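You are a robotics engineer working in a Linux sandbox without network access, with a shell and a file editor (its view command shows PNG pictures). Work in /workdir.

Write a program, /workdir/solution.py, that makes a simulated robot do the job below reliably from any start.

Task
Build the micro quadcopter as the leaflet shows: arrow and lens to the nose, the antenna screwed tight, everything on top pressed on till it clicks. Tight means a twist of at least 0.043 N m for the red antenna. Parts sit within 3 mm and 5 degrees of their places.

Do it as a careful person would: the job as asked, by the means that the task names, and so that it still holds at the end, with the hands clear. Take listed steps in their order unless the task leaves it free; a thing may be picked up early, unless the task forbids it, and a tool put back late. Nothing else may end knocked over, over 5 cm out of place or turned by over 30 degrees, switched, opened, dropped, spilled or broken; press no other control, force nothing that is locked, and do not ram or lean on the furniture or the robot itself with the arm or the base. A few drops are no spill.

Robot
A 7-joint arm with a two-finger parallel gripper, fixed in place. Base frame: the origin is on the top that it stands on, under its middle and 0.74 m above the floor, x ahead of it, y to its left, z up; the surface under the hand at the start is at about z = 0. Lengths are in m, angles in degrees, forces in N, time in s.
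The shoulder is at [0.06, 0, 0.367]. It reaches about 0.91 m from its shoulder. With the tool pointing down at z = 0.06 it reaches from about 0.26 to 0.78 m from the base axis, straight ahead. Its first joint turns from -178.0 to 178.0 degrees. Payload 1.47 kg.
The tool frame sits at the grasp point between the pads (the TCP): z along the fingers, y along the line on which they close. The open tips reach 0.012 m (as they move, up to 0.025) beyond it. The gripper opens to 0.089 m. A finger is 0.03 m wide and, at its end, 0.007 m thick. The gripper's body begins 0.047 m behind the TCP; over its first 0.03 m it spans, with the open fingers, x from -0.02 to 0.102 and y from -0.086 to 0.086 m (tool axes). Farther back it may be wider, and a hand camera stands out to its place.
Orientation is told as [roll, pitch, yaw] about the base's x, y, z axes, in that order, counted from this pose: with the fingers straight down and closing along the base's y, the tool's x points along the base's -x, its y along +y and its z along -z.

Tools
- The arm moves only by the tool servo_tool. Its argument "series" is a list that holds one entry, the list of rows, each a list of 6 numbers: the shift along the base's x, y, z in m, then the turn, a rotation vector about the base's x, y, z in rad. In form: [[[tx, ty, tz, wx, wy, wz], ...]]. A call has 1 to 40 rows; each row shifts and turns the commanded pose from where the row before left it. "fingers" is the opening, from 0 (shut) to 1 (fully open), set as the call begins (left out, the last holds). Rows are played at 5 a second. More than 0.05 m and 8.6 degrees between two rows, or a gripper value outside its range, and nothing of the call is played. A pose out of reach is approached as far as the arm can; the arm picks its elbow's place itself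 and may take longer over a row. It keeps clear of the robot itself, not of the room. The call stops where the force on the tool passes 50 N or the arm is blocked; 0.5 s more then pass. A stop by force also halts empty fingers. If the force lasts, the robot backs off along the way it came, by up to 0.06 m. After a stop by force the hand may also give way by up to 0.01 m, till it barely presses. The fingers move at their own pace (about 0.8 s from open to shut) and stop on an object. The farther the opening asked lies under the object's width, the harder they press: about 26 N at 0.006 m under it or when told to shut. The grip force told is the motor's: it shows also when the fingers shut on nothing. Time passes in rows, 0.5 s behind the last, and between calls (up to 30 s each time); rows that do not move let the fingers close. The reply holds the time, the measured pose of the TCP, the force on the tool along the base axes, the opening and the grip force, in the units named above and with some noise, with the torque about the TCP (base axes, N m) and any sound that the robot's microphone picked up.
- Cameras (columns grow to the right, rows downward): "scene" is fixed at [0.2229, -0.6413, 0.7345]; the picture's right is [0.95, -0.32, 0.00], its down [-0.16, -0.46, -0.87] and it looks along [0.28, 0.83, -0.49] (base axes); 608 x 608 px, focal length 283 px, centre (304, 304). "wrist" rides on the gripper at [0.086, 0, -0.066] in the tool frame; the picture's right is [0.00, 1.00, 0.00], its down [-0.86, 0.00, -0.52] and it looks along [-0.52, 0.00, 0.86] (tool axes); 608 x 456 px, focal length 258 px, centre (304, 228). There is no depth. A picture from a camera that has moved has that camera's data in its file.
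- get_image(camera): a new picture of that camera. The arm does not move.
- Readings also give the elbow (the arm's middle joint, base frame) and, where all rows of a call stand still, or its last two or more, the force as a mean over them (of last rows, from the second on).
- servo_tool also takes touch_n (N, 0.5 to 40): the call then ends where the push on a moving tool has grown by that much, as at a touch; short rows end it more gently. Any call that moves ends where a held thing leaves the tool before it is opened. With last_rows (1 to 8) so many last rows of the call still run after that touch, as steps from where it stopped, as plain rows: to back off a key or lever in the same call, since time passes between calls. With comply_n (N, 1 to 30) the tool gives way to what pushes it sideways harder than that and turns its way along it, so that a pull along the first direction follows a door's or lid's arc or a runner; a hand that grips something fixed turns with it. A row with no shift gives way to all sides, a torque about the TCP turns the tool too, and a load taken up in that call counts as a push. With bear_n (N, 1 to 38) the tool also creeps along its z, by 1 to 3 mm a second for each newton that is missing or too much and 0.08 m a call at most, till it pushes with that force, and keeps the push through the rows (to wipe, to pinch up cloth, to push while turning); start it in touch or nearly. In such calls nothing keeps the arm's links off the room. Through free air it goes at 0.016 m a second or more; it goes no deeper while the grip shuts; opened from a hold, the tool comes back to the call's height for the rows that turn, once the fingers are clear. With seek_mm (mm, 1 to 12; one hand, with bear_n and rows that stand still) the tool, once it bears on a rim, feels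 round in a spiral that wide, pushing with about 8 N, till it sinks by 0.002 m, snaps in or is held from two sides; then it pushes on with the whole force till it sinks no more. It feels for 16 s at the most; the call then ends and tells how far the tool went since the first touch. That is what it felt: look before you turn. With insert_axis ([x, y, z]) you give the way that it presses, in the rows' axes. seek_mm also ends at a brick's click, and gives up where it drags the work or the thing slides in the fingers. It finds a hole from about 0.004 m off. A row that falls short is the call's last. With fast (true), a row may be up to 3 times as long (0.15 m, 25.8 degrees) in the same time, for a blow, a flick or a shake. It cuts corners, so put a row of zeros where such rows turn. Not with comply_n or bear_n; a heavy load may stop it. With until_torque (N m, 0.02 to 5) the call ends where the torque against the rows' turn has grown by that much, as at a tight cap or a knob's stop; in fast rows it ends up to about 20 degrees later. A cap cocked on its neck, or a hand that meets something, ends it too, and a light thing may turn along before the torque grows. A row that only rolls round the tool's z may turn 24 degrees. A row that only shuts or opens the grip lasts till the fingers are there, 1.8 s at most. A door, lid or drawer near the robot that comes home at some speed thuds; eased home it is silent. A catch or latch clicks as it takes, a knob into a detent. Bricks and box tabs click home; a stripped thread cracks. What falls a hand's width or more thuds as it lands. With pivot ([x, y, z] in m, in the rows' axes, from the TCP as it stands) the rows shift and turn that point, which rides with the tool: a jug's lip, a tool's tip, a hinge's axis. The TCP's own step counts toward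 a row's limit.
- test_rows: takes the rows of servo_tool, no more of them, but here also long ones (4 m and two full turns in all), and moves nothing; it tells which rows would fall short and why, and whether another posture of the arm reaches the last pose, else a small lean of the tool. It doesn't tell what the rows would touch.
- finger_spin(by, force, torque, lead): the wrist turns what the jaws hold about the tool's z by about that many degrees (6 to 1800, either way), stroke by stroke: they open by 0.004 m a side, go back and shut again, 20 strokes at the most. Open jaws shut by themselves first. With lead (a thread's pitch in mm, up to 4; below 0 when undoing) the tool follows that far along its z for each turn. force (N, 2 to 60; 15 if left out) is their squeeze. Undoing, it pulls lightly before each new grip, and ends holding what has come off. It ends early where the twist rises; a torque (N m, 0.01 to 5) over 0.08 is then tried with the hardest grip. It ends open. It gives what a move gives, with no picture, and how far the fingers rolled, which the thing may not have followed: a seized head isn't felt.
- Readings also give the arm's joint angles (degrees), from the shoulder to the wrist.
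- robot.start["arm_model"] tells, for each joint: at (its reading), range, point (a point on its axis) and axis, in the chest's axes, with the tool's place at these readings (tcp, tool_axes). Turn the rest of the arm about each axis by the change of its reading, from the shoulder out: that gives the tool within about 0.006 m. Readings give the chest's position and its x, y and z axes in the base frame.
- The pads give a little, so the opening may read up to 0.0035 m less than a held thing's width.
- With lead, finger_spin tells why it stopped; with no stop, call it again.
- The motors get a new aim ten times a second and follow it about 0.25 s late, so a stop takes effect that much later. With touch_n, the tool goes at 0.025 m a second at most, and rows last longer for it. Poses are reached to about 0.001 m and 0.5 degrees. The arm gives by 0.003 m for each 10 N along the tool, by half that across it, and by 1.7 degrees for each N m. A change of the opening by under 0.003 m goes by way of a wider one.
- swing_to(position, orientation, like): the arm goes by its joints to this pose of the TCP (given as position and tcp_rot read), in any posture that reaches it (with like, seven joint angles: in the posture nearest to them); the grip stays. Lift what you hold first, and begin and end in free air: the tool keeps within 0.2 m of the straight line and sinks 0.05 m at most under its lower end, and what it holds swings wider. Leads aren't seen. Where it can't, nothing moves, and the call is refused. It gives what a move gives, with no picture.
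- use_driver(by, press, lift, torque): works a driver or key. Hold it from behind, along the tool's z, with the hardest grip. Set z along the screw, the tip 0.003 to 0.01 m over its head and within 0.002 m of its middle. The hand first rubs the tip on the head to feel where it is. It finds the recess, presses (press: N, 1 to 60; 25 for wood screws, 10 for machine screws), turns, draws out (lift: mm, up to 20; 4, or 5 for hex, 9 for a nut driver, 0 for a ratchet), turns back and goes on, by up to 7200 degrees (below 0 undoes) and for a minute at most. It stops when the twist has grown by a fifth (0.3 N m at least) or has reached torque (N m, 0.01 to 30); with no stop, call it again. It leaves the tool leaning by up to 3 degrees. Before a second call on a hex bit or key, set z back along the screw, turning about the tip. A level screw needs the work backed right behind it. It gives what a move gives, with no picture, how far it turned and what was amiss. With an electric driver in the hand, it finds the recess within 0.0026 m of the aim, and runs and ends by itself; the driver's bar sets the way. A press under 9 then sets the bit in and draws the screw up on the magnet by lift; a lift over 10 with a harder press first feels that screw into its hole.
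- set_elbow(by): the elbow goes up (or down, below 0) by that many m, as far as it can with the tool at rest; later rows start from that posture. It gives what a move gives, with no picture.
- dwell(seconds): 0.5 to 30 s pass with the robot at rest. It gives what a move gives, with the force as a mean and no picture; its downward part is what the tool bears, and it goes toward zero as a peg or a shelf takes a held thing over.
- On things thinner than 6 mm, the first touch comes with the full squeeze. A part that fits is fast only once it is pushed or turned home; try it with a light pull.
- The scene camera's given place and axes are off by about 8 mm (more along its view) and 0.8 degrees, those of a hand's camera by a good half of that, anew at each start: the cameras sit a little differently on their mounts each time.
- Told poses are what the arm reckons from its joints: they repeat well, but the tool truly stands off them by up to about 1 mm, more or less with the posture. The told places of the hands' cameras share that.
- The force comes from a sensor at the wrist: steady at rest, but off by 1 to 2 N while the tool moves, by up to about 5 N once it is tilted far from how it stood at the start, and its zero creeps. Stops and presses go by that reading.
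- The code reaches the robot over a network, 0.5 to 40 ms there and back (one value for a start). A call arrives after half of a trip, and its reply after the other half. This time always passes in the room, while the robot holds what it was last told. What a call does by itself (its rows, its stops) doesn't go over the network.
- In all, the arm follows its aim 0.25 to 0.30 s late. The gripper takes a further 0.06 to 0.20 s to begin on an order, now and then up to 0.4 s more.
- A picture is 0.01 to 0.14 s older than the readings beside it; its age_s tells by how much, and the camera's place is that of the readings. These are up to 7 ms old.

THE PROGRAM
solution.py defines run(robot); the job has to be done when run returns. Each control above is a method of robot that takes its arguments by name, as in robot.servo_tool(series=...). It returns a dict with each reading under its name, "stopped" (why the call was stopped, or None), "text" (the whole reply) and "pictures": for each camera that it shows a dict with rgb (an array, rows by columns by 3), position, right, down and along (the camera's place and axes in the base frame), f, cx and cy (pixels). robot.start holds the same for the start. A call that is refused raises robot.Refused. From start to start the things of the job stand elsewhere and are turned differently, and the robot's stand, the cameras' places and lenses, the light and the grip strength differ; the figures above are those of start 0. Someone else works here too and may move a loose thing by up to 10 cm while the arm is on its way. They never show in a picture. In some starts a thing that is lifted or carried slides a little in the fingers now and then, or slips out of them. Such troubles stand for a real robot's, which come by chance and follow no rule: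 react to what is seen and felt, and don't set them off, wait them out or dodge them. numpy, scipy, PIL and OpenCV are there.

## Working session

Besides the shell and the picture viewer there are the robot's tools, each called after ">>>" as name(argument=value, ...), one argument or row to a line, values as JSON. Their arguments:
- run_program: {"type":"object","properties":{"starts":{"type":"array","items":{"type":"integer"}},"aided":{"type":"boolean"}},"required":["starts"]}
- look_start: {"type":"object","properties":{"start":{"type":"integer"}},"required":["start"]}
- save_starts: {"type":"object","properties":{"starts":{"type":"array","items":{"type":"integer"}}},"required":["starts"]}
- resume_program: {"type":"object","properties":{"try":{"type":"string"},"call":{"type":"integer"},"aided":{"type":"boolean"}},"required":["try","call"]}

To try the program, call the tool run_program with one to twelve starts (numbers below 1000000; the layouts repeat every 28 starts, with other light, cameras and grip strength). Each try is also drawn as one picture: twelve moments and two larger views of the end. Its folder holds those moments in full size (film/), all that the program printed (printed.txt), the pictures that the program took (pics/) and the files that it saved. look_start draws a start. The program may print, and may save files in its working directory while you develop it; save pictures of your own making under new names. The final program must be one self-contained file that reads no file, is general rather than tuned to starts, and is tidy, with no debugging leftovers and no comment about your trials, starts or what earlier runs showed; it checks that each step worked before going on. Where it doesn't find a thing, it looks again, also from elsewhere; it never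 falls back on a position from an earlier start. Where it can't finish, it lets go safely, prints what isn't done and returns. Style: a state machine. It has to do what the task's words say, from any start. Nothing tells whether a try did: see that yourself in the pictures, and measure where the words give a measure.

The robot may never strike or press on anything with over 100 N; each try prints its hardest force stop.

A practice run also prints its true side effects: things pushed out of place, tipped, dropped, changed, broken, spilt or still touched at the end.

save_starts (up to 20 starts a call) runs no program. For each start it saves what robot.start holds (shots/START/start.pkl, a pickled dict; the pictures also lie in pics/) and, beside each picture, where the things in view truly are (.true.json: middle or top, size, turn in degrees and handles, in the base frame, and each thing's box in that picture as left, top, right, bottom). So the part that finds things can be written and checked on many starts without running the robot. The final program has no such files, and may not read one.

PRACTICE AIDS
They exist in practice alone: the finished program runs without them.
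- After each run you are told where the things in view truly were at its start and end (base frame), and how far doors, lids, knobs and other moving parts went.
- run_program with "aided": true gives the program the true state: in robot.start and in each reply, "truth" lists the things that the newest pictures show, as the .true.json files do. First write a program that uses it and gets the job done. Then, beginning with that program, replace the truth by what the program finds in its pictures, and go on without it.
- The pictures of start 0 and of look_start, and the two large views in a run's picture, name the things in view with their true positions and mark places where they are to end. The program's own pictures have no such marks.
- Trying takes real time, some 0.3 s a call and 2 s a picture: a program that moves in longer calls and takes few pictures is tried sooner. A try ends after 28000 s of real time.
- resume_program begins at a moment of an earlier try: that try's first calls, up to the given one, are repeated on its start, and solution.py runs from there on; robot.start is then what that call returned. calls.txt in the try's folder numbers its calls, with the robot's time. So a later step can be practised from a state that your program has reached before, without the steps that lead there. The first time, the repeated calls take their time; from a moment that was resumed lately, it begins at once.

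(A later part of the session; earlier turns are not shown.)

```bash
cd /workdir && cat src/i_builder.py
```

```text
# ----------------------------------------------------------------------------------- state machine

NEAR, WIDE = .175, .33
TWIST, THREAD_MM = .058, .7
ENGAGED = .003
MOST_TRIES = 14
NUDGES = MM * np.array([(0, 0, 0), (0, 0, 0), (1.3, 0, 0), (-1.3, 0, 0), (0, 1, 0), (0, -1, 0)])


class State(Enum):
    FIND_FRAME = auto()
    SURVEY = auto()
    CHOOSE = auto()
    INSPECT = auto()
    GRIP = auto()
    SEAT = auto()
    SCREW = auto()
    CHECK = auto()
    REFASTEN = auto()
    SET_DOWN = auto()
    FIND_FALLEN = auto()
    FINISH = auto()


class Slip(Setback):
    """The held part has left the fingers."""


class Builder:
    """Each state is the method of the same name, which returns the state to go to."""

    def __init__(self, robot):
        self.robot, self.arm = robot, Arm(robot)
        self.steps = list(leaflet_steps())   # those that are still to do
        self.room = self.item = self.plan = None
        self.hold = None       # the held part's pose in the tool's frame
        self.views = []        # the latest pictures of the part in hand
        self.failed = []       # the tool poses of grips that didn't work
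        self.tries = self.surveys = 0
        self.snaps = 0         # the snaps heard before the fingers last closed on a part
        self.tight = False     # whether the antenna has taken the full twist
        self.lost_catches = 0  # those that have let go and could not be closed again

    def run(self):
        state = State.FIND_FRAME
        while state is not State.FINISH and self.tries <= MOST_TRIES:
            try:
                state = getattr(self, state.name.lower())()
            except (Setback, self.robot.Refused) as trouble:
                print(f'{state.name}: {trouble}')
                state = self.recover(trouble)
        self.finish()

    def recover(self, trouble):
        self.tries += 1
        if self.room is None:
            return State.FIND_FRAME
        if isinstance(trouble, Slip):
            return State.FIND_FALLEN
        return State.CHOOSE if self.hold is None else State.SET_DOWN

    @property
    def step(self):
        return self.steps[0]

    @property
    def clicked(self):
        return self.arm.snaps > self.snaps

    @property
    def open_catches(self):
        due = sum(item.kind.joint is Joint.CATCH for item in self.room.built)
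        return due - self.arm.snaps + len(self.arm.pops)

    def needed(self, kind):
        return sum(step.kind is kind for step in self.steps)

    def planner(self):
        return Planner(self.arm, self.room, self.item)

    # moves

    def move(self, poses, stride=.04, **options):
        """Follows the poses and returns why that was stopped, if it was. Notices a part that slips out."""
        stopped = self.arm.follow(poses, stride, **options)
        if self.hold is not None and ('left the tool' in str(stopped) or self.arm.opening < self.plan.width - .006):
            self.item.pose, self.hold = self.arm.tool @ self.hold, None
            raise Slip(f'the {self.item.kind.name} slipped out of the fingers')
        return stopped

    def rise(self, height, stride=.01, **options):
        return self.move([shift(height * Z) @ self.arm.tool], stride, **options)

    def take_route(self, goals, opening=None):
        """Goes to the first of the goals to which there is a clear way; returns whether there was one."""
        planner = Planner(self.arm, self.room, self.item if self.hold is not None else None)
        options = {} if opening is None else {'fingers': opening / FULL_OPENING}
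        for goal in islice(goals, 6):
            way = planner.route(goal, max(opening or 0, self.arm.opening), self.hold)
            if way:
                if self.move(way, **options):
                    self.rise(.03, touch_n=10)
                    raise Setback('the arm was stopped on its way')
                return True
        return False

    def travel(self, goals, opening=None):
        if self.arm.contortion > 35:
            self.arm.raise_elbow()
        if self.arm.contortion > 50:
            self.straighten()
        if not self.take_route(goals, opening):
            self.rise(.02, touch_n=5)
            raise Setback('no clear way')

    def straighten(self):
        """Lifts the hand high over the frame, where the arm can swing back into its usual posture."""
        turns = sorted(range(-150, 151, 60), key=lambda turned: abs(turned - heading(self.arm.tool)))
        if not self.take_route(map(self.room.perch, turns)):
            self.rise(max(.3 - self.arm.tool[2, 3], .01), .02, touch_n=5)
        self.arm.swing(self.room.perch())

    def arrive(self, goal, stride, touch):
        """Goes straight to goal, feeling its way; returns how far short of it the tool came to rest."""
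        for _ in range(2):
            if self.move([goal], stride, touch_n=touch) or apart(self.arm.tool, goal)[0] < 1.2 * MM:
                break
        return apart(self.arm.tool, goal)[0]

    def close_on_part(self):
        """Takes the planned grip from where the hand waits."""
        item, plan = self.item, self.plan
        tool = item.pose @ plan.tool
        if self.arm.objection([tool]):
            raise Setback(f'the arm does not reach the {item.kind.name}')
        self.snaps = self.arm.snaps
        arrived = self.arrive(tool, .005, 4) < .003
        if arrived:
            self.arm.set_opening(0)
        if not arrived or abs(self.arm.opening - plan.width) > .0035:
            self.arm.set_opening(plan.opening)
            self.move([shift(plan.way) @ tool], .01)
            raise Setback(f'the fingers missed the {item.kind.name}')
        off = inverse(self.arm.tool) @ tool
        self.hold = shift(-origin(off)[1] * Y) @ off @ inverse(plan.held)

    def height_over(self, seat):
        return (self.arm.tool @ self.hold)[2, 3] - (self.room.frame @ seat)[2, 3]

    def press(self, seat, most):
        """Pushes the held part down in short steps, giving way sideways, until it clicks or the push is at most."""
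        unloaded = self.arm.force
        for _ in range(40):
            push = self.arm.force - unloaded
            if self.clicked or push[2] > (most if self.height_over(seat) < .0045 else min(most, 10)):
                break
            self.arm.urge(MM * np.r_[.1 * push[:2], -.7])
        if push[2] > 3.5:
            self.arm.urge(origin(self.arm.tool) - origin(self.arm.aim))

    def let_go(self, opening, way):
        self.item.pose, self.hold = self.arm.tool @ self.hold, None
        self.arm.set_opening(opening)
        self.move([shift(way) @ self.arm.tool], .01)

    # looking

    def look_at(self, target, distance, earlier=()):
        self.travel(self.planner().viewpoints(target, distance, earlier), FULL_OPENING)
        return self.arm.look()

    def look_around(self, target, distance, count):
        views = []
        for _ in range(count):
            views.append(self.look_at(target, distance, views))
        return views

    def look_over(self):
        """Pictures of the whole work place, taken from other places each time."""
        self.item, views = None, []
        shifts = [(0, -.07, .05), (.07, .05, -.11), (-.06, -.14, 0)]
        along, *across = shifts[self.surveys % len(shifts)]
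        self.surveys += 1
        for k, x in enumerate(np.linspace(-.28, .28, 5) + along):
            target = origin(self.room.jig @ shift((x, across[k % 2], -.01)))
            with suppress(Setback):
                views.append(self.look_at(target, WIDE, views[-1:] if self.surveys > 1 else ()))
        return views

    def discover(self, views):
        for kind in dict.fromkeys(step.kind for step in self.steps):
            self.room.discover(kind, self.needed(kind), views)

    def measure_hold(self, view):
        """Fits the held part in the picture; returns how far it has moved in the fingers, and turned."""
        hold, score = fit_in_hand(self.item.kind.shape, view, self.hold)
        if score < MATCH - .12:
            raise Setback(f'the {self.item.kind.name} is not in the fingers as it should be')
        change, self.hold = apart(self.hold, hold), hold
        return change

    def measure_frame(self, view):
        room = self.room
        hiding = room.build()[1:] + [(self.item.kind.shape, view.tool @ self.hold)]
        frame, score = polish(room.frame_shape, [Sight(view, hiding)], room.frame,
                              (.001, .001, .0002, .0003, .0003, .01), (4, 2.5, 1.5, 1.5))
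        if score > MATCH - .15:
            room.move_frame(shift((NEST_TOP - frame[2, 3]) * Z) @ frame)

    # states

    def find_frame(self):
        pictures = self.robot.start['pictures']
        if self.tries:
            side = turn(Z, [45, -45, 0, 90, -90][self.tries % 5])
            self.arm.swing(side @ shift((.5, 0, .42)) @ turn(Z, 180) @ FINGERS_DOWN)
            pictures = {name: self.robot.get_image(camera=name)['pictures'][name] for name in pictures}
        room = Room(find_board([View(p, camera_pose(p), 0, np.eye(4)) for p in pictures.values()]))
        self.arm.set_opening(FULL_OPENING)
        self.arm.swing(room.perch())
        self.arm.balance_white(room.frame)
        top = self.arm.look()
        if room.find_frame(top) < MATCH / 2:
            raise Setback('the frame is not in the picture')
        self.room = room
        try:
            wide = [top] + self.look_over()
            room.find_leaflet(wide)
            near = self.look_around(origin(room.frame) + .01 * Z, NEAR + .01, 3)
            mount, score = room.fit_frame(near, wide)
            if score < MATCH:
                raise Setback('the pictures of the frame disagree')
        except Setback:
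            self.room = None
            raise
        self.arm.mount, self.tries = mount, 0
        room.find_leaflet(wide)
        self.discover(wide + near[:1])
        return State.CHOOSE

    def survey(self):
        self.tries += 2
        if self.surveys % 3 == 0:
            self.room.dismissed.clear()
        self.discover(self.look_over())
        return State.CHOOSE

    def choose(self):
        if self.arm.pops and self.open_catches > self.lost_catches:
            return State.REFASTEN
        if not self.steps:
            return State.FINISH
        items = ([item for item in self.room.loose if self.room.on_build(item.centre[None])[0]]
                 or [item for item in self.room.loose if item.kind is self.step.kind])
        self.item = max(items, key=lambda item: item.score - item.trouble, default=None)
        return State.INSPECT if items else State.SURVEY

    def inspect(self):
        room, item = self.room, self.item
        self.views = views = [self.look_at(item.centre, NEAR)]
        for _ in range(3):
            views.append(self.look_at(item.centre, NEAR, views))
            fits = room.identify(item.kind, room.sights(views, item.centre, item), item.centre)
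            if fits[0][1] < MATCH / 2 or not item.kind.in_doubt(fits):
                break
        found = fits[0][1] > MATCH
        if found:
            (item.pose, item.score), item.near = fits[0], True
        else:
            room.dismiss(item)
        for kind in room.refresh(views, item) | (set() if found else {item.kind}):
            room.discover(kind, self.needed(kind), views)
        if not found:
            raise Setback(f'the {item.kind.name} is not where it was seen')
        return State.GRIP

    def grip(self):
        room, item = self.room, self.item
        self.plan = plan = self.planner().grip_for(self.step if item.kind is self.step.kind else None, self.failed)
        if plan is None:
            return self.make_room()
        self.failed.append(item.pose @ plan.tool)
        item.trouble += .2
        self.arm.set_opening(plan.opening)
        self.travel([shift(plan.way) @ item.pose @ plan.tool])
        if not room.confirm(item, self.arm.look(), self.views):
            self.failed.pop()
            raise Setback(f'the {item.kind.name} has been moved')
        self.close_on_part()
        self.failed.pop()
        if self.clicked:
            self.let_go(plan.opening, plan.way)
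            return State.CHECK
        self.move([shift(plan.way) @ item.pose @ plan.tool], .01)
        self.measure_hold(self.arm.look())
        return State.SEAT if plan.direct else State.SET_DOWN

    def make_room(self):
        """Turns to the loose part that lies nearest to one that can't be gripped."""
        blocked = self.item
        blocked.trouble += .2
        others = [item for item in self.room.loose if item is not blocked]
        self.item = min(others, key=lambda item: norm(item.centre - blocked.centre), default=None)
        if self.item is None or norm(self.item.centre - blocked.centre) > .09 or blocked.kind is not self.step.kind:
            raise Setback(f'there is no grip on the {blocked.kind.name}')
        self.tries += 1
        return State.INSPECT

    def seat(self):
        kind, width = self.step.kind, self.plan.width
        choice = self.planner().seat_for(self.step, inverse(self.hold), width, -1.5 * MM)
        if choice is None:
            raise Setback(f'the {kind.name} cannot go to its seat as it is held')
        seat, way = choice

        def above(height):
            return shift(height * Z) @ self.room.frame @ seat @ inverse(self.hold)

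        self.travel([above(kind.lead + .012)])
        for nudge in NUDGES:
            view = self.arm.look()
            moved, turned = self.measure_hold(view)
            if moved > .003 or turned > 6:
                self.tries += 1
                return State.SEAT
            self.measure_frame(view)
            nudge = shift(self.arm.tool[:3, :3] @ nudge * (1, 1, 0))
            self.arrive(nudge @ above(kind.lead + .002), .004, 3)
            if kind.joint is Joint.THREAD:
                self.move([nudge @ above(-.001)], .001, touch_n=3)
                if self.height_over(seat) < kind.lead - 1.5 * MM:
                    return State.SCREW
            else:
                self.move([nudge @ above(.002)], .001, touch_n=3)
                if self.fasten(seat):
                    self.let_go(width + RELEASE, way)
                    return State.CHECK
            self.rise(kind.lead + .012 - self.height_over(seat), .006)
        raise Setback(f'the {kind.name} does not go onto its seat')

    def fasten(self, seat):
        """Presses the held part home. One that jams just short of it is let fall straight, and pressed again."""
        kind = self.item.kind
        self.press(seat, kind.push)
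        engaged = self.height_over(seat) < ENGAGED
        if kind.joint is Joint.PINS:
            return engaged
        if engaged and not self.clicked:
            self.arm.set_opening(self.plan.width + RELEASE)
            self.arm.set_opening(0)
            self.press(seat, kind.push)
        return self.clicked

    def screw(self):
        stud = origin(self.room.frame @ self.step.seat)
        grip_height = self.arm.tool[2, 3]
        self.item.pose, self.hold = self.arm.tool @ self.hold, None
        stops = 0
        for degrees in (180, 720, 720, 360, 360, 360, 360, 360):
            stopped = self.arm.spin(degrees, torque=TWIST, lead=THREAD_MM, force=15)
            stops = stops + 1 if 'twist' in str(stopped) else 0
            if stops == 2:
                break
            centred = shift([*stud[:2], grip_height]) @ turn(Z, yaw(self.arm.tool)) @ FINGERS_DOWN
            self.move([centred], .002, touch_n=3)
        self.tight = stops == 2
        self.rise(STANDOFF)
        return State.CHECK

    def check(self):
        room, item = self.room, self.item
        step = min((step for step in self.steps if step.kind is item.kind),
                   key=lambda step: apart(room.frame @ step.seat, item.pose)[0])
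        seats = room.frame @ step.seats
        item.pose = seats[apart(seats, item.pose)[1].argmin()]
        fast = self.tight if item.kind.joint is Joint.THREAD else self.clicked
        seated = (room.on_seat(item, [self.arm.look()], fast)
                  or room.on_seat(item, self.look_around(item.centre, NEAR, 2), fast))
        if not seated or not (fast or item.kind.joint is Joint.PINS):
            raise Setback(f'the {item.kind.name} is not fast on its seat')
        self.steps.remove(step)
        room.loose.remove(item)
        room.built.append(item)
        self.item, self.failed, self.tries = None, [], 0
        return State.CHOOSE

    def refasten(self):
        """Grips and lightly presses the parts around the place where a catch let go, until one clicks."""
        suspects = [item for item in self.room.built if item.kind.joint is Joint.CATCH]
        for self.item in sorted(suspects, key=lambda item: norm(item.centre - self.arm.pops[-1]))[:5]:
            seated, self.plan = self.item.pose, next(self.planner().grips(self.item, slant_cost), None)
            if self.plan is None:
                continue
            with suppress(Setback):
                self.arm.set_opening(self.plan.opening)
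                self.travel([shift(self.plan.way) @ seated @ self.plan.tool])
                self.close_on_part()
                self.press(inverse(self.room.frame) @ seated, 4)
                self.let_go(self.plan.opening, self.plan.way)
            self.item.pose = seated
            if self.open_catches <= self.lost_catches:
                return State.CHOOSE
        self.lost_catches += 1
        return State.CHOOSE

    def set_down(self):
        self.tries += 1
        for _ in range(3):
            tool, way = self.planner().rest_for(inverse(self.hold), self.plan.width)
            self.travel([shift(.025 * Z) @ tool])
            moved = turned = 0
            with suppress(Setback):
                moved, turned = self.measure_hold(self.arm.look())
            if moved < 1.5 * MM and turned < 1.5:
                break
        if self.arrive(shift(.003 * Z) @ tool, .004, 3) < .001:
            self.move([shift(-.001 * Z) @ tool], .001, touch_n=2)
        self.let_go(self.plan.width + 2 * RELEASE, way)
        self.item.near, self.failed = False, []
        return State.INSPECT if self.item.kind is self.step.kind else State.CHOOSE

    def find_fallen(self):
        below = self.item.centre
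        below[2] = self.room.ground_height(below) + .01
        self.room.loose.remove(self.item)
        self.item, self.failed = None, []
        self.rise(.03, touch_n=5)
        self.discover(self.look_around(below, (NEAR + WIDE) / 2, 2))
        return State.CHOOSE

    def finish(self):
        if self.hold is not None:
            with suppress(Setback, self.robot.Refused):
                self.set_down()
        if self.hold is not None:
            with suppress(Setback):
                self.rise(-self.arm.tool[2, 3], .003, touch_n=3)
                self.let_go(self.plan.width + RELEASE, STANDOFF * Z)
        if self.room:
            with suppress(Setback, self.robot.Refused):
                self.item = None
                self.travel(self.planner().viewpoints(origin(self.room.frame), WIDE, ()))
        undone = [step.kind.name for step in self.steps] + ['a catch that has let go'] * self.lost_catches
        print(f'Not done: {", ".join(undone)}.' if undone else 'The quadcopter is built.')


def run(robot):
    Builder(robot).run()
```

```bash
cd /workdir && cat src/h_planner.py src/g_room.py
```

```text
# ----------------------------------------------------------------------------------------- planner

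SHOULDER = np.array([.06, 0, .367])
MOST_LEAN, MOST_SLANT, STANDOFF, RELEASE = 67, 42, .04, .007
DETOURS = [(0, 0, 0), (.025, 0, 0), (.05, 0, 0), (.05, 0, .5), (.08, 0, 0), (.08, 0, .7), (.05, .4, 0), (.12, 0, 0),
           (.12, 0, 1), (.12, .5, 1), (.2, .5, 1), (.3, .8, 1)]
SKEWS = [turn(axis, degrees) for axis in (X, Z) for degrees in (20, -20)]


class Setback(Exception):
    """Something went wrong that a fresh try may put right."""


def azimuth(points):
    return np.degrees(np.arctan2(points[..., 1], points[..., 0] - SHOULDER[0]))


def lean(tools):
    return angle_between(tools[..., :3, 2], -Z)


def yaw(tools):
    twist = tools @ FINGERS_DOWN
    return np.degrees(np.arctan2(twist[..., 1, 0] - twist[..., 0, 1], twist[..., 0, 0] + twist[..., 1, 1]))


def heading(tools):
    """How far the camera's side of the hand is turned from pointing away from the robot."""
    return (yaw(tools) - azimuth(origin(tools))) % 360 - 180


def strain(tools):
    return .6 * (lean(tools) / 40) ** 2 + .4 * (heading(tools) / 110) ** 2


def blend(a, b, shares, uprightness):
    """Attitudes between those of two tool poses, which never turn the wrist through its stop."""
    ends = np.array([a, b])
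    yaws = heading(ends) + 180 + azimuth(origin(ends))
    leans = Rotation.from_matrix((ends @ FINGERS_DOWN @ turn(Z, -yaws))[:, :3, :3]).as_rotvec()
    weights = np.c_[1 - shares, shares]
    leaning = Rotation.from_rotvec((1 - uprightness[:, None]) * weights @ leans)
    return pose(leaning.as_matrix()) @ turn(Z, weights @ yaws) @ FINGERS_DOWN


def slant_cost(kind, grips, _width):
    """For each grip, the cost of holding the hand aslant while the part is upright."""
    slant = lean(grips)
    return np.where(slant < (1 if kind.joint is Joint.THREAD else MOST_SLANT), (slant / 30) ** 2, np.inf)


def ways_down(kind, grips, width, most_tilt=180):
    """For each grip, the best way to put the part down: its cost, the tool's direction that is then up, and
    the part's direction that is up once it lies.

    Where the hand keeps a part from lying flat, it is let go on an edge from which it falls the right way.
    """
    corners, tips = kind.shape.corners[ConvexHull(kind.shape.corners).vertices], np.arange(0, 75, 5)
    costs, ups, rests = np.full(len(grips), np.inf), np.zeros((len(grips), 3)), np.zeros((len(grips), 3))
    for rest, sense in product([r for r in kind.rests if angle_between(r, Z) <= most_tilt], (1, -1)):
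        flat = rest @ grips[:, :3, :3]
        k = np.nonzero(abs(flat[:, 1]) < .25)[0]
        up = flat[k] @ turn(Y, sense * tips)[:, :3, :3]
        own_up = np.einsum('nij,tnj->tni', grips[k, :3, :3], up)
        lowest = (own_up @ corners.T).min(-1)
        rising = np.diff(kind.balance * own_up[..., 2] - lowest, axis=0, append=-np.inf) > 0
        falls_right = np.logical_and.accumulate(rising) | (tips == 0)[:, None]
        room = (up @ hand(width)[0].corners.T).min(-1) + (own_up * origin(grips[k])).sum(-1) - lowest
        leaning = angle_between(-up, Z)
        cost = angle_between(rest, Z) / 12 + tips[:, None] / 20 + (leaning / 50) ** 2 + 4 * ramp(-room, -.001, .015)
        cost[~falls_right | (leaning > MOST_LEAN) | (room < (0 if kind.joint is Joint.THREAD else -.015))] = np.inf
        best = cost.argmin(0), np.arange(len(k))
        better = cost[best] < costs[k]
        costs[k[better]], ups[k[better]], rests[k[better]] = cost[best][better], up[best][better], rest
    return costs, ups, rests


def moving_cost(kind, grips, width):
    """For each grip, the cost of putting the part down elsewhere, if need be just as it hangs."""
    return np.minimum(ways_down(kind, grips, width)[0], 20)


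@dataclass
class Grip:
    tool: np.ndarray   # in the part's frame, as the fingers begin to close
    held: np.ndarray   # the same, once they have turned the part square
    width: float
    opening: float
    way: np.ndarray    # from the grip to where the hand waits
    direct: bool = False   # whether the part can go to its seat in this grip


class Planner:
    """Chooses poses and ways for the hand in the room as it is now, apart from the part being handled."""

    def __init__(self, arm, room, handled=None):
        self.arm, self.room, self.handled = arm, room, handled
        self.obstacles = room.obstacles(but=handled)
        self.tree = KDTree(self.obstacles[:, :3])

    def reachable(self, tools, passing=False):
        """Whether the arm takes each pose with ease and with room for its wrist and forearm.

        In passing it may come nearer to its stops, and is left to keep clear of its own stand.
        """
        joints, easy = self.arm.kinematics.solve(tools, Kinematics.PASSING if passing else Kinematics.EASY)
        easy &= abs(joints[:, 6] + heading(tools)) < 150
        _, points, axes = self.arm.kinematics.forward(joints)
        elbow, wrist, flange = points[:, 3], points[:, 5], points[:, 6]
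        balls = np.stack([wrist + .03 * axes[:, 5], wrist - .03 * axes[:, 5], flange, flange - .07 * axes[:, 6],
                          .75 * wrist + .25 * elbow, (wrist + elbow) / 2], 1)
        gaps = [self.room.ground(balls), (self.room.backdrop if passing else self.room.furniture)(balls),
                self.tree.query(balls, distance_upper_bound=.06)[0]]
        return easy & (np.min(gaps, (0, 2)) > .054)

    @staticmethod
    def misses(shape, at, obstacles, margin):
        local = transform(inverse(at), obstacles[:, :3])
        near = ((local > shape.corners.min(0) - .015) & (local < shape.corners.max(0) + .015)).all(1)
        return not near.any() or (shape.distance(local[near]) - obstacles[near, 3]).min() > margin

    def clear(self, tool, opening, margin=0.):
        shape, points = hand(opening)
        return (self.room.clearance(transform(tool, points)).min() > margin + .7 * MM
                and self.misses(shape, tool, self.obstacles, margin))

    def way_out(self, tool, opening, part):
        """A short straight way by which the open hand can come to a part or leave it, or None."""
        closing, cloud = tool[:3, 1], part.cloud
        up, own = unit(Z - closing[2] * closing), np.c_[cloud, np.full(len(cloud), MM)]
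        for way in STANDOFF * np.array([up, -tool[:3, 2], *turn(closing, [35, -35])[:, :3, :3] @ up]):
            poses = shift(np.outer([0, .2, .5, 1], way)) @ tool
            if (all(self.clear(p, opening) and self.misses(hand(opening)[0], p, own, 0) for p in poses)
                    and self.room.furniture(cloud + way).min() > 2 * MM):
                return way
        return None

    def seat_for(self, step, grip, width, margin=0.):
        """Of the seats that are alike, one that the hand can take the part to, and the way out; or None."""
        if lean(grip) > (4 if step.kind.joint is Joint.THREAD else MOST_SLANT + 5):
            return None
        seats = self.room.frame @ step.seats
        for seat in seats[np.argsort(strain(seats @ grip))[:3]]:
            tools = shift(np.outer([0, .008, .018, .03], Z)) @ seat @ grip
            if all(self.clear(tool, width, margin) for tool in tools):
                way = self.way_out(shift(-margin * Z) @ tools[0], width + RELEASE, Item(step.kind, seat))
                if way is not None and self.reachable(tools[:1], passing=margin < 0)[0]:
                    return inverse(self.room.frame) @ seat, way
        return None

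    def grips(self, item, extra_cost, failed=(), skews=(pose(),)):
        """Yields the grips that the hand can take on a part, the cheapest first."""
        options = []
        for pinch, skew in product(item.kind.pinches, skews):
            tips = shift(fingertip(pinch.width) * Z)
            grips = pinch.tools @ tips @ skew @ inverse(tips)
            tools = item.pose @ grips
            k = np.nonzero(lean(tools) < MOST_LEAN)[0]
            k = k[self.room.clearance(transform(tools[k], hand(pinch.width)[0].corners)).min(1) > .7 * MM]
            costs = pinch.costs[k] + strain(tools[k]) + extra_cost(item.kind, pinch.tools[k], pinch.width)
            for other in failed if len(k) else []:
                costs += 1.5 * ramp(-apart(other, tools[k])[1], -45, -5)
            options += [(cost, grips[i], pinch.tools[i], pinch.width) for cost, i in zip(costs, k) if cost < np.inf]
        options.sort(key=lambda option: option[0])
        gaps = (.016, .011, .007) if len(skews) == 1 else (.026, .018)
        for first in range(0, len(options), 200):
            batch = options[first:first + 200]
            tools = item.pose @ np.array([option[1] for option in batch])
            for k in np.nonzero(self.reachable(tools))[0]:
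                _, grip, held, width = batch[k]
                for opening in np.minimum(np.add(gaps, width), FULL_OPENING) if self.clear(tools[k], width) else ():
                    way = self.way_out(tools[k], opening, item)
                    if way is not None and self.reachable(shift([way, 1.5 * way]) @ tools[k], passing=True).all():
                        yield Grip(grip, held, width, opening, way)
                        break

    def righting_grips(self, item, failed=()):
        """Yields the grips in which a part can be put down upright, or at least nearer to that."""
        most_tilt = max(angle_between(item.pose[:3, 2], Z) - 45, 0)
        return self.grips(item, lambda *grips: ways_down(*grips, most_tilt)[0], failed)

    def grip_for(self, step, failed):
        """A grip that takes the handled part to the step's seat, else one to put it down better; or None."""
        item = self.handled
        for grip in islice(self.grips(item, slant_cost, failed), 150) if step else ():
            if self.seat_for(step, grip.tool, grip.width):
                return replace(grip, direct=True)
        return next(chain(self.righting_grips(item, failed), self.grips(item, moving_cost, failed),
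                          self.grips(item, moving_cost, failed, SKEWS)), None)

    def free_spots(self):
        """Open places on the board or in front of it, at an easy reach, the best first."""
        local = np.vstack([grid(np.arange(-.24, .25, .02), np.arange(-.1, .07, .02), [0]),
                           grid(np.arange(-.3, .31, .02), [-.185], [0])])
        spots = transform(self.room.jig, local[abs(local[:, :2]).max(1) > .11])
        spots[:, 2] = self.room.ground_height(spots)
        space = np.minimum(self.tree.query(spots)[0], self.room.furniture(spots + .07 * Z) - .03)
        reach = norm((spots - SHOULDER)[:, :2], axis=1)
        merit = np.minimum(space, .085) - .15 * np.maximum(abs(reach - .5) - .06, 0) - .015 * (spots[:, 2] == 0)
        return spots[np.argsort(-merit)][space[np.argsort(-merit)] > .04]

    def rests(self, grip, width):
        """Yields tool poses for putting the handled part down in the open, the way out, and how it then lies."""
        kind = self.handled.kind
        (cost,), (up,), (rest,) = ways_down(kind, grip[None], width)
        attitude = align(up, Z) if cost < np.inf else FINGERS_DOWN
        part = attitude @ inverse(grip)
        hands = np.vstack([hand(opening)[0].corners for opening in (width, width + 2 * RELEASE)])
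        lowest = min(transform(part, kind.shape.corners)[:, 2].min(), transform(attitude, hands)[:, 2].min() - MM)
        centred = shift([*-origin(part @ shift(kind.shape.middle))[:2], -lowest]) @ attitude
        lying = (align(part[:3, :3] @ rest, Z) if cost < np.inf else pose()) @ pose(part[:3, :3])
        lying = lying @ shift(-kind.shape.middle)
        lying = shift(-transform(lying, kind.shape.corners)[:, 2].min() * Z) @ lying
        for spot in self.free_spots()[:40]:
            places = shift(spot) @ turn(Z, np.arange(0, 360, 20))
            places = places[self.reachable(places @ centred)]
            for place in places[np.argsort(strain(places @ centred))]:
                way = self.way_out(place @ centred, width + 2 * RELEASE, Item(kind, place @ centred @ inverse(grip)))
                if way is not None:
                    yield place @ centred, way, Item(kind, place @ lying)

    def rest_for(self, grip, width):
        """The tool's pose for putting the handled part down so that it can be righted, and the way out."""
        first = None
        for tool, way, lying in islice(self.rests(grip, width), 0, 120, 3):
            if lying.pose[2, 2] > .9 or len(list(islice(self.righting_grips(lying), 4))) == 4:
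                return tool, way
            first = first or (tool, way)
        if first is None:
            raise Setback(f'no room to put the {self.handled.kind.name} down')
        return first

    def viewpoints(self, target, distance, earlier):
        """Yields tool poses that put target in the middle of the picture, unlike the earlier views."""
        mount = self.arm.mount
        outward = np.cross(unit((target - SHOULDER) * (1, 1, 0)), Z)
        attitudes = turn(outward, [0, 20, 35, -20])[:, None] @ turn(Z, np.arange(0, 360, 15)) @ FINGERS_DOWN
        tools = shift(target) @ attitudes.reshape(-1, 4, 4) @ shift(-origin(mount @ shift(distance * Z)))
        eyes = origin(tools @ mount)
        costs = strain(tools) + 2 * ramp(angle_between(eyes - target, Z), 35, 60)
        costs += .002 * abs(heading(tools) - heading(self.arm.tool))
        for view in earlier:
            costs += 2 * ramp(-angle_between(eyes - target, origin(view.camera) - target), -55, -10)
        marks = target + .012 * directions(8) * (1, 1, .3)
        for shape, at in self.room.bodies(but=self.handled)[1:] if self.handled else []:
            if norm(origin(at) - target) < .1:
                costs += [3 * (shape.cast(eye, transform(inverse(at), marks) - eye)[1] < 1).mean()
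                          for eye in transform(inverse(at), eyes)]
        order = np.argsort(costs)
        for k in order[self.reachable(tools[order])]:
            if self.room.in_sight(eyes[k], target) and self.clear(tools[k], FULL_OPENING, .008):
                yield tools[k]

    def detour(self, start, goal, lift, inward, righting):
        """Poses that lead up, across and down, with the gap to keep at each.

        The way rises by lift, bends toward the frame by the share inward, and rights the hand by that share.
        """
        low = max(start[2, 3], goal[2, 3])
        a, b, middle = (np.r_[origin(p)[:2], max(low, min(low + lift, .36))] for p in (start, goal, self.room.frame))
        a, b = (p + .06 * inward * unit(middle - p) for p in (a, b))
        via = (a + b) / 2 * (1 - inward) + middle * inward
        turning = abs(heading(goal) - heading(start)) + abs(azimuth(b) - azimuth(a)) + lean(goal) + lean(start)
        across = 2 + 2 * int(max((norm(via - a) + norm(b - via)) / .036, turning / 8))
        up, down = (2 + 2 * int(norm(q - origin(p)) / .03) for p, q in ((start, a), (goal, b)))
        stages = np.cumsum([0, up, across // 2, across // 2, down])
        along = partial(np.interp, np.arange(stages[-1] + 1), stages)
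< truncated lines 270-318 >
        stencil = np.where(beyond < 0, 1. * (local.max(-1) > .06), -1. * (beyond < .03))
        response = cv2.filter2D(evidence, -1, stencil, borderType=cv2.BORDER_CONSTANT)
        if response.max() > best:
            best, found = response.max(), shift(floor.reshape(-1, 3)[response.argmax()]) @ heading
    facing = found[:3, 1] @ origin(found) > 0
    return found @ shift((NEST_TOP - BOARD_TOP) * Z) @ turn(Z, 0 if facing else 180)


class Room:
    """The jig, the leaflet, the build as far as it has come, and the parts that lie about."""

    def __init__(self, frame):
        self.frame = self.jig = frame
        self.leaflet = frame @ shift((0, .27, -NEST_TOP))
        self.frame_shape = Shape(frame_shape())
        self.jig_shape = Shape(jig_shape())
        self.built, self.loose, self.dismissed = [], [], []

    def ground(self, points, widen=0.):
        """Distance from the table, the board and the floor of the nest."""
        local = transform(inverse(self.jig), points)
        slabs = [box_distance(local, (*(-half - widen), -1), (*(half + widen), top - NEST_TOP))
                 for half, top in ((BOARD_HALF, BOARD_TOP), (NEST_HALF, NEST_TOP))]
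        return np.minimum.reduce([points[..., 2], *slabs])

    def ground_height(self, points):
        local = abs(transform(inverse(self.jig), points))[..., :2]
        return np.select([(local < NEST_HALF).all(-1), (local < BOARD_HALF).all(-1)], [NEST_TOP, BOARD_TOP], 0)

    def backdrop(self, points):
        """Distance from the leaflet and the wall behind it."""
        x, y, z = np.moveaxis(abs(transform(inverse(self.leaflet), points)), -1, 0)
        slope = .94 * (y - LEAFLET_HALF[1] * (1 - z / LEAFLET_HEIGHT))
        leaflet = np.maximum(np.maximum(x - LEAFLET_HALF[0], z - LEAFLET_HEIGHT), slope) - .006
        return np.minimum(leaflet, .32 - transform(inverse(self.jig), points)[..., 1])

    def furniture(self, points):
        """Distance from the backdrop and the robot's own stand."""
        return np.minimum.reduce([self.backdrop(points), *[box_distance(points, *box) for box in ROBOT_BOXES]])

    def clearance(self, points):
        return np.minimum(self.ground(points, 1.5 * MM), self.furniture(points))

    def bodies(self, but=None):
        """The frame and the parts, seated or loose, as (shape, pose)."""
        parts = [(item.kind.shape, item.pose) for item in self.built + self.loose if item is not but]
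        return [(self.frame_shape, self.frame), *parts]

    def build(self):
        """The frame and the seated parts, as (shape, pose)."""
        return self.bodies()[:1 + len(self.built)]

    def move_frame(self, frame):
        for item in self.built:
            item.pose = frame @ inverse(self.frame) @ item.pose
        self.frame = frame

    def obstacles(self, but=None):
        """Points on everything small. A row: place, and the gap to keep from it."""
        gaps = [MM, MM] + [MM if item in self.built else 2 * MM if item.near else 6 * MM
                           for item in self.built + self.loose if item is not but]
        return np.vstack([np.c_[transform(at, shape.cloud), np.full(len(shape.cloud), gap)]
                          for (shape, at), gap in zip([(self.jig_shape, self.jig)] + self.bodies(but), gaps)])

    def perch(self, turned=0):
        """A pose of the tool high over the frame, its camera's side turned from pointing away from the robot."""
        centre = origin(self.frame)
        return shift([*centre[:2], .34]) @ turn(Z, azimuth(centre) + 180 + turned) @ FINGERS_DOWN

    def in_sight(self, eye, point):
        return self.furniture(np.linspace(eye, point, 30)[:-1]).min() > -.004

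    def find_frame(self, view):
        """Fits the frame near where it is thought to be; returns how well it matched."""
        self.frame, score = locate(self.frame_shape, Sight(view), self.frame, FLAT)
        self.jig = self.frame
        return score

    def fit_frame(self, near, wide):
        """Fits the frame, either way round, and the camera's mount. Returns the mount and the worst near match."""
        sights = [Sight(view) for view in near + wide if view.shows(origin(self.frame)[None])[0]]
        self.jig, mount = calibrate(self.frame_shape, sights, self.frame)
        for view in near + wide:
            view.mount = mount
        fits = [(frame, min(agreement(self.frame_shape, [Sight(view)], frame[None], True)[0] for view in near))
                for frame in self.jig @ turn(Z, [0, 180])]
        self.frame, score = max(fits, key=lambda fit: fit[1])
        return mount, score

    def find_leaflet(self, views):
        """Fits the leaflet's face by the paper along its foot and its sides."""
        def border(inset):
            x, up = LEAFLET_HALF[0] - inset, np.linspace(.05, .6, 20)
            face = np.vstack([grid(np.linspace(-x, x, 60), [inset / LEAFLET_HEIGHT]), grid([-x, x], up)])
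            return np.c_[face[:, 0], LEAFLET_HALF[1] * (face[:, 1] - 1), LEAFLET_HEIGHT * face[:, 1]]

        papers = [likeness(view.rgb, COLOURS.index('white')) for view in views]
        self.leaflet = self.jig @ shift((0, .27, -NEST_TOP))
        for size, inset in ((.012, .01), (.003, .005)):
            trials = size * grid(np.arange(-12, 13), np.arange(-4, 5), [0])
            poses = (self.leaflet @ shift(trials)[:, None] @ turn(Z, np.arange(-4, 5) * size * 200)).reshape(-1, 4, 4)
            score = 0
            for view, paper in zip(views, papers):
                inner, outer = (view.project(transform(poses, border(side * inset))) for side in (1, -1))
                shown = view.sample(inner, view.free) * view.sample(outer, view.free)
                score += (shown * (view.sample(inner, paper) - view.sample(outer, paper))).sum(1)
            self.leaflet = poses[score.argmax()]

    def blobs(self, kind, view):
        """Yields the points of a plane over the ground, with how far each is amid a patch of the kind's colour."""
        patch = kind.shape.patch(kind.colour)
        size = np.clip(.75 * np.sqrt(patch[:, :2].var(0).sum()), .006, .016) / CELL
        floor = transform(self.jig, PLANE)
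        floor[..., 2] = self.ground_height(floor)
        for height in {.01, max(.01, patch[:, 2].mean().round(2))}:
            pixels = view.project(floor + height * Z)
            colour = likeness(view.sample(pixels), COLOURS.index(kind.colour)) ** 2 * view.sample(pixels, view.free)
            _, labels, boxes, _ = cv2.connectedComponentsWithStats(np.uint8(colour > .3))
            broad = (boxes[:, 2:4].max(1) * CELL > 2.6 * kind.shape.radius + .01)[labels] & (labels > 0)
            colour *= np.where(cv2.dilate(np.uint8(broad), np.ones((7, 7))), .15, 1)
            yield floor + height * Z, cv2.GaussianBlur(colour, (0, 0), size) - cv2.GaussianBlur(colour, (0, 0), 2.5 * size)

    def rings(self, kind, view):
        """Yields the points of a level plane, with how far each is the centre of a bright rim like the kind's."""
        off_rim = norm(grid(*[np.arange(-20, 21) * CELL] * 2), axis=1).reshape(41, 41) - kind.rim
        sharp, soft = (np.exp(-.5 * (off_rim / width) ** 2) for width in (.002, .007))
        ridges = ramp(cv2.morphologyEx(view.rgb.mean(2), cv2.MORPH_TOPHAT, np.ones((7, 7))), 4, 25)
        ridges = cv2.GaussianBlur(ridges * likeness(view.rgb, COLOURS.index(kind.colour)) * view.free, (0, 0), .8)
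        for ground in (0, BOARD_TOP):
            points = transform(self.jig, PLANE + (ground + kind.shape.corners[:, 2].max() - NEST_TOP) * Z)
            flat = view.sample(view.project(points), ridges)
            yield points, 3 * (cv2.filter2D(flat, -1, sharp / sharp.sum() - soft / soft.sum()) - .1)

    def spots(self, kind, views):
        """Places where a picture may show a part of this kind, the likeliest first."""
        found = []
        for view in views:
            for points, strength in chain(self.rings(kind, view) if kind.rim else (), self.blobs(kind, view)):
                strength *= np.where(abs(PLANE).max(-1) < .075, .3, 1)
                strength *= ramp(view.camera[2, 3] / norm(points - origin(view.camera), axis=-1), .45, .7)
                peaks = (strength >= cv2.dilate(strength, np.ones((11, 11)))) & (strength > .015)
                found += [spot for spot in zip(strength[peaks], points[peaks])
                          if self.in_sight(origin(view.camera), spot[1])]
        return [point for _, point in sorted(found, key=lambda spot: -spot[0])]

    def on_build(self, points):
        return (abs(transform(inverse(self.frame), points))[..., :2] < (.085, .08)).all(-1)

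    def implausible(self, shape, poses):
        """A penalty for poses that sink into the ground or float above it; on the build a part may lie higher."""
        gap = self.ground(transform(poses, shape.cloud[::3])).min(-1)
        return .15 * ramp(np.where(self.on_build(origin(poses @ shift(shape.middle))), -gap, abs(gap)), .001, .005)

    def unfounded(self, shape, at):
        """A penalty for a pose over the build that sinks into it or rests on nothing."""
        cloud = transform(at, shape.cloud)
        if not self.on_build(cloud.mean(0)[None])[0]:
            return 0
        solid = [(self.jig_shape, self.jig)] + self.build()
        gaps = np.min([self.ground(cloud)] + [body.distance(transform(inverse(p), cloud)) for body, p in solid], 0)
        return .25 * max(ramp(gaps.min(), .002, .005), ramp((gaps < -MM).mean(), .02, .06))

    def laid_flat(self, kind, rough):
        """The pose in which the part would lie flat on the ground, if rough is near one."""
        ups = np.array(kind.rests) @ rough[:3, :3].T
        up, centre = ups[ups[:, 2].argmax()], origin(rough @ shift(kind.shape.middle))
        flat = shift(centre) @ align(up, Z) @ shift(-centre) @ rough
        points = transform(flat, kind.shape.corners)
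        gap = (points[:, 2] - self.ground_height(points)).min()
        return shift(-gap * Z) @ flat if angle_between(up, Z) < 13 and abs(gap) < .006 else None

    def settle(self, kind, sights, fit):
        """Lays a fitted part flat unless that matches the pictures clearly worse."""
        flat = self.laid_flat(kind, fit[0])
        if flat is not None:
            flat, score = polish(kind.shape, sights, flat, FLAT)
            if score > fit[1] - .04:
                return flat, score
        return fit

    def sights(self, views, point, but=None):
        """The views that show this point, the nearest first."""
        hiding = [(shape, at) for shape, at in self.bodies(but) if norm(origin(at) - point) < .12]
        views = [v for v in views if v.shows(point[None])[0] and self.in_sight(origin(v.camera), point)]
        return [Sight(v, hiding=hiding) for v in sorted(views, key=lambda v: norm(origin(v.camera) - point))]

    def identify(self, kind, sights, point):
        """How a part of this kind may lie near point: (pose, score) pairs, the best first."""
        if not sights:
            return [(shift(point), 0)]
        fits = search(kind.shape, kind.colour, kind.spins, sights, point, partial(self.implausible, kind.shape))
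        fits = [self.settle(kind, sights, fit) if fit[1] > max(fits[0][1] - .15, .2) else fit for fit in fits]
        fits = sorted([(p, score - self.unfounded(kind.shape, p)) for p, score in fits], key=lambda fit: -fit[1])
        penalty = .35 * blending(kind.shape, kind.colour, sights, fits[0][0])
        return [(fitted, score - penalty) for fitted, score in fits]

    def discover(self, kind, count, views):
        """Adds parts of this kind that the views show to the loose ones, until count are known."""
        apart_by = max(kind.shape.radius * .9, .02)
        known = [item.centre for item in self.loose if item.kind is kind]
        missing, found = count - len(known), []
        known += [item.centre for item in self.built if item.kind is kind]
        tried = known + [item.centre for item in self.dismissed if item.kind is kind]
        limit = len(tried) + 3 * count + 5
        for point in self.spots(kind, views) if missing > 0 else []:
            sights = self.sights(views, point)[:2]
            if not sights or any(norm((point - other)[:2]) < apart_by for other in tried):
                continue
            item = Item(kind, *self.identify(kind, sights, point)[0], near=False)
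            tried.append(point)
            if item.score > MATCH - .1 and all(norm(item.centre - other) > apart_by / 2 for other in known):
                found.append(item)
                known.append(item.centre)
                tried.append(item.centre)
            if sum(item.score > MATCH + .1 for item in found) >= missing or len(tried) > limit + len(found):
                break
        self.loose += sorted(found, key=lambda item: -item.score)[:max(missing, 0)]

    def dismiss(self, item):
        self.loose.remove(item)
        self.dismissed.append(item)

    def refresh(self, views, target):
        """Measures the parts around target anew. Drops those that are gone, and returns their kinds."""
        gone = set()
        for item in [i for i in self.loose if i is not target and norm(i.centre - target.centre) < .12]:
            sights = self.sights(views, item.centre, item)
            if len(sights) < 2:
                continue
            fit = self.settle(item.kind, sights, polish(item.kind.shape, sights, item.pose, reaches=(4, 2.5, 1.5)))
            if fit[1] < MATCH + .15:
                fit = self.identify(item.kind, sights, item.centre)[0]
            if fit[1] > MATCH - .1:
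                (item.pose, item.score), item.near = fit, True
            else:
                self.loose.remove(item)
                gone.add(item.kind)
        return gone

    def confirm(self, item, view, earlier):
        """Whether a last picture shows the part where it was measured. If so, it adds to the measurement."""
        shape, hiding = item.kind.shape, self.bodies(but=item)[1:]
        if view.shows(item.cloud).mean() < .3:
            return True
        fitted, score = polish(shape, [Sight(view, hiding=hiding)], item.pose, (.001, .001, .0005, .01, .01, .03))
        if score < MATCH - .1 or apart(fitted @ shift(shape.middle), item.pose @ shift(shape.middle))[0] > .003:
            return False
        sights = [Sight(v, hiding=hiding) for v in (view, *earlier)]
        item.pose = self.settle(item.kind, sights, polish(shape, sights, item.pose))[0]
        return True

    def on_seat(self, item, views, clicked):
        """Whether the pictures show the part at its pose, which is its seat. A click makes up for a poor sight."""
        sights = [Sight(view, hiding=self.bodies(but=item)) for view in views]
        fitted, score = polish(item.kind.shape, sights, item.pose, (.0005, .0005, .003, .02, .02, .05), (4, 3, 2, 1.5))
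        off, turned = apart(fitted, item.pose)
        return score > MATCH - .15 * clicked and off < (.004 if clicked else .002) and turned < 5 + 3 * clicked
```

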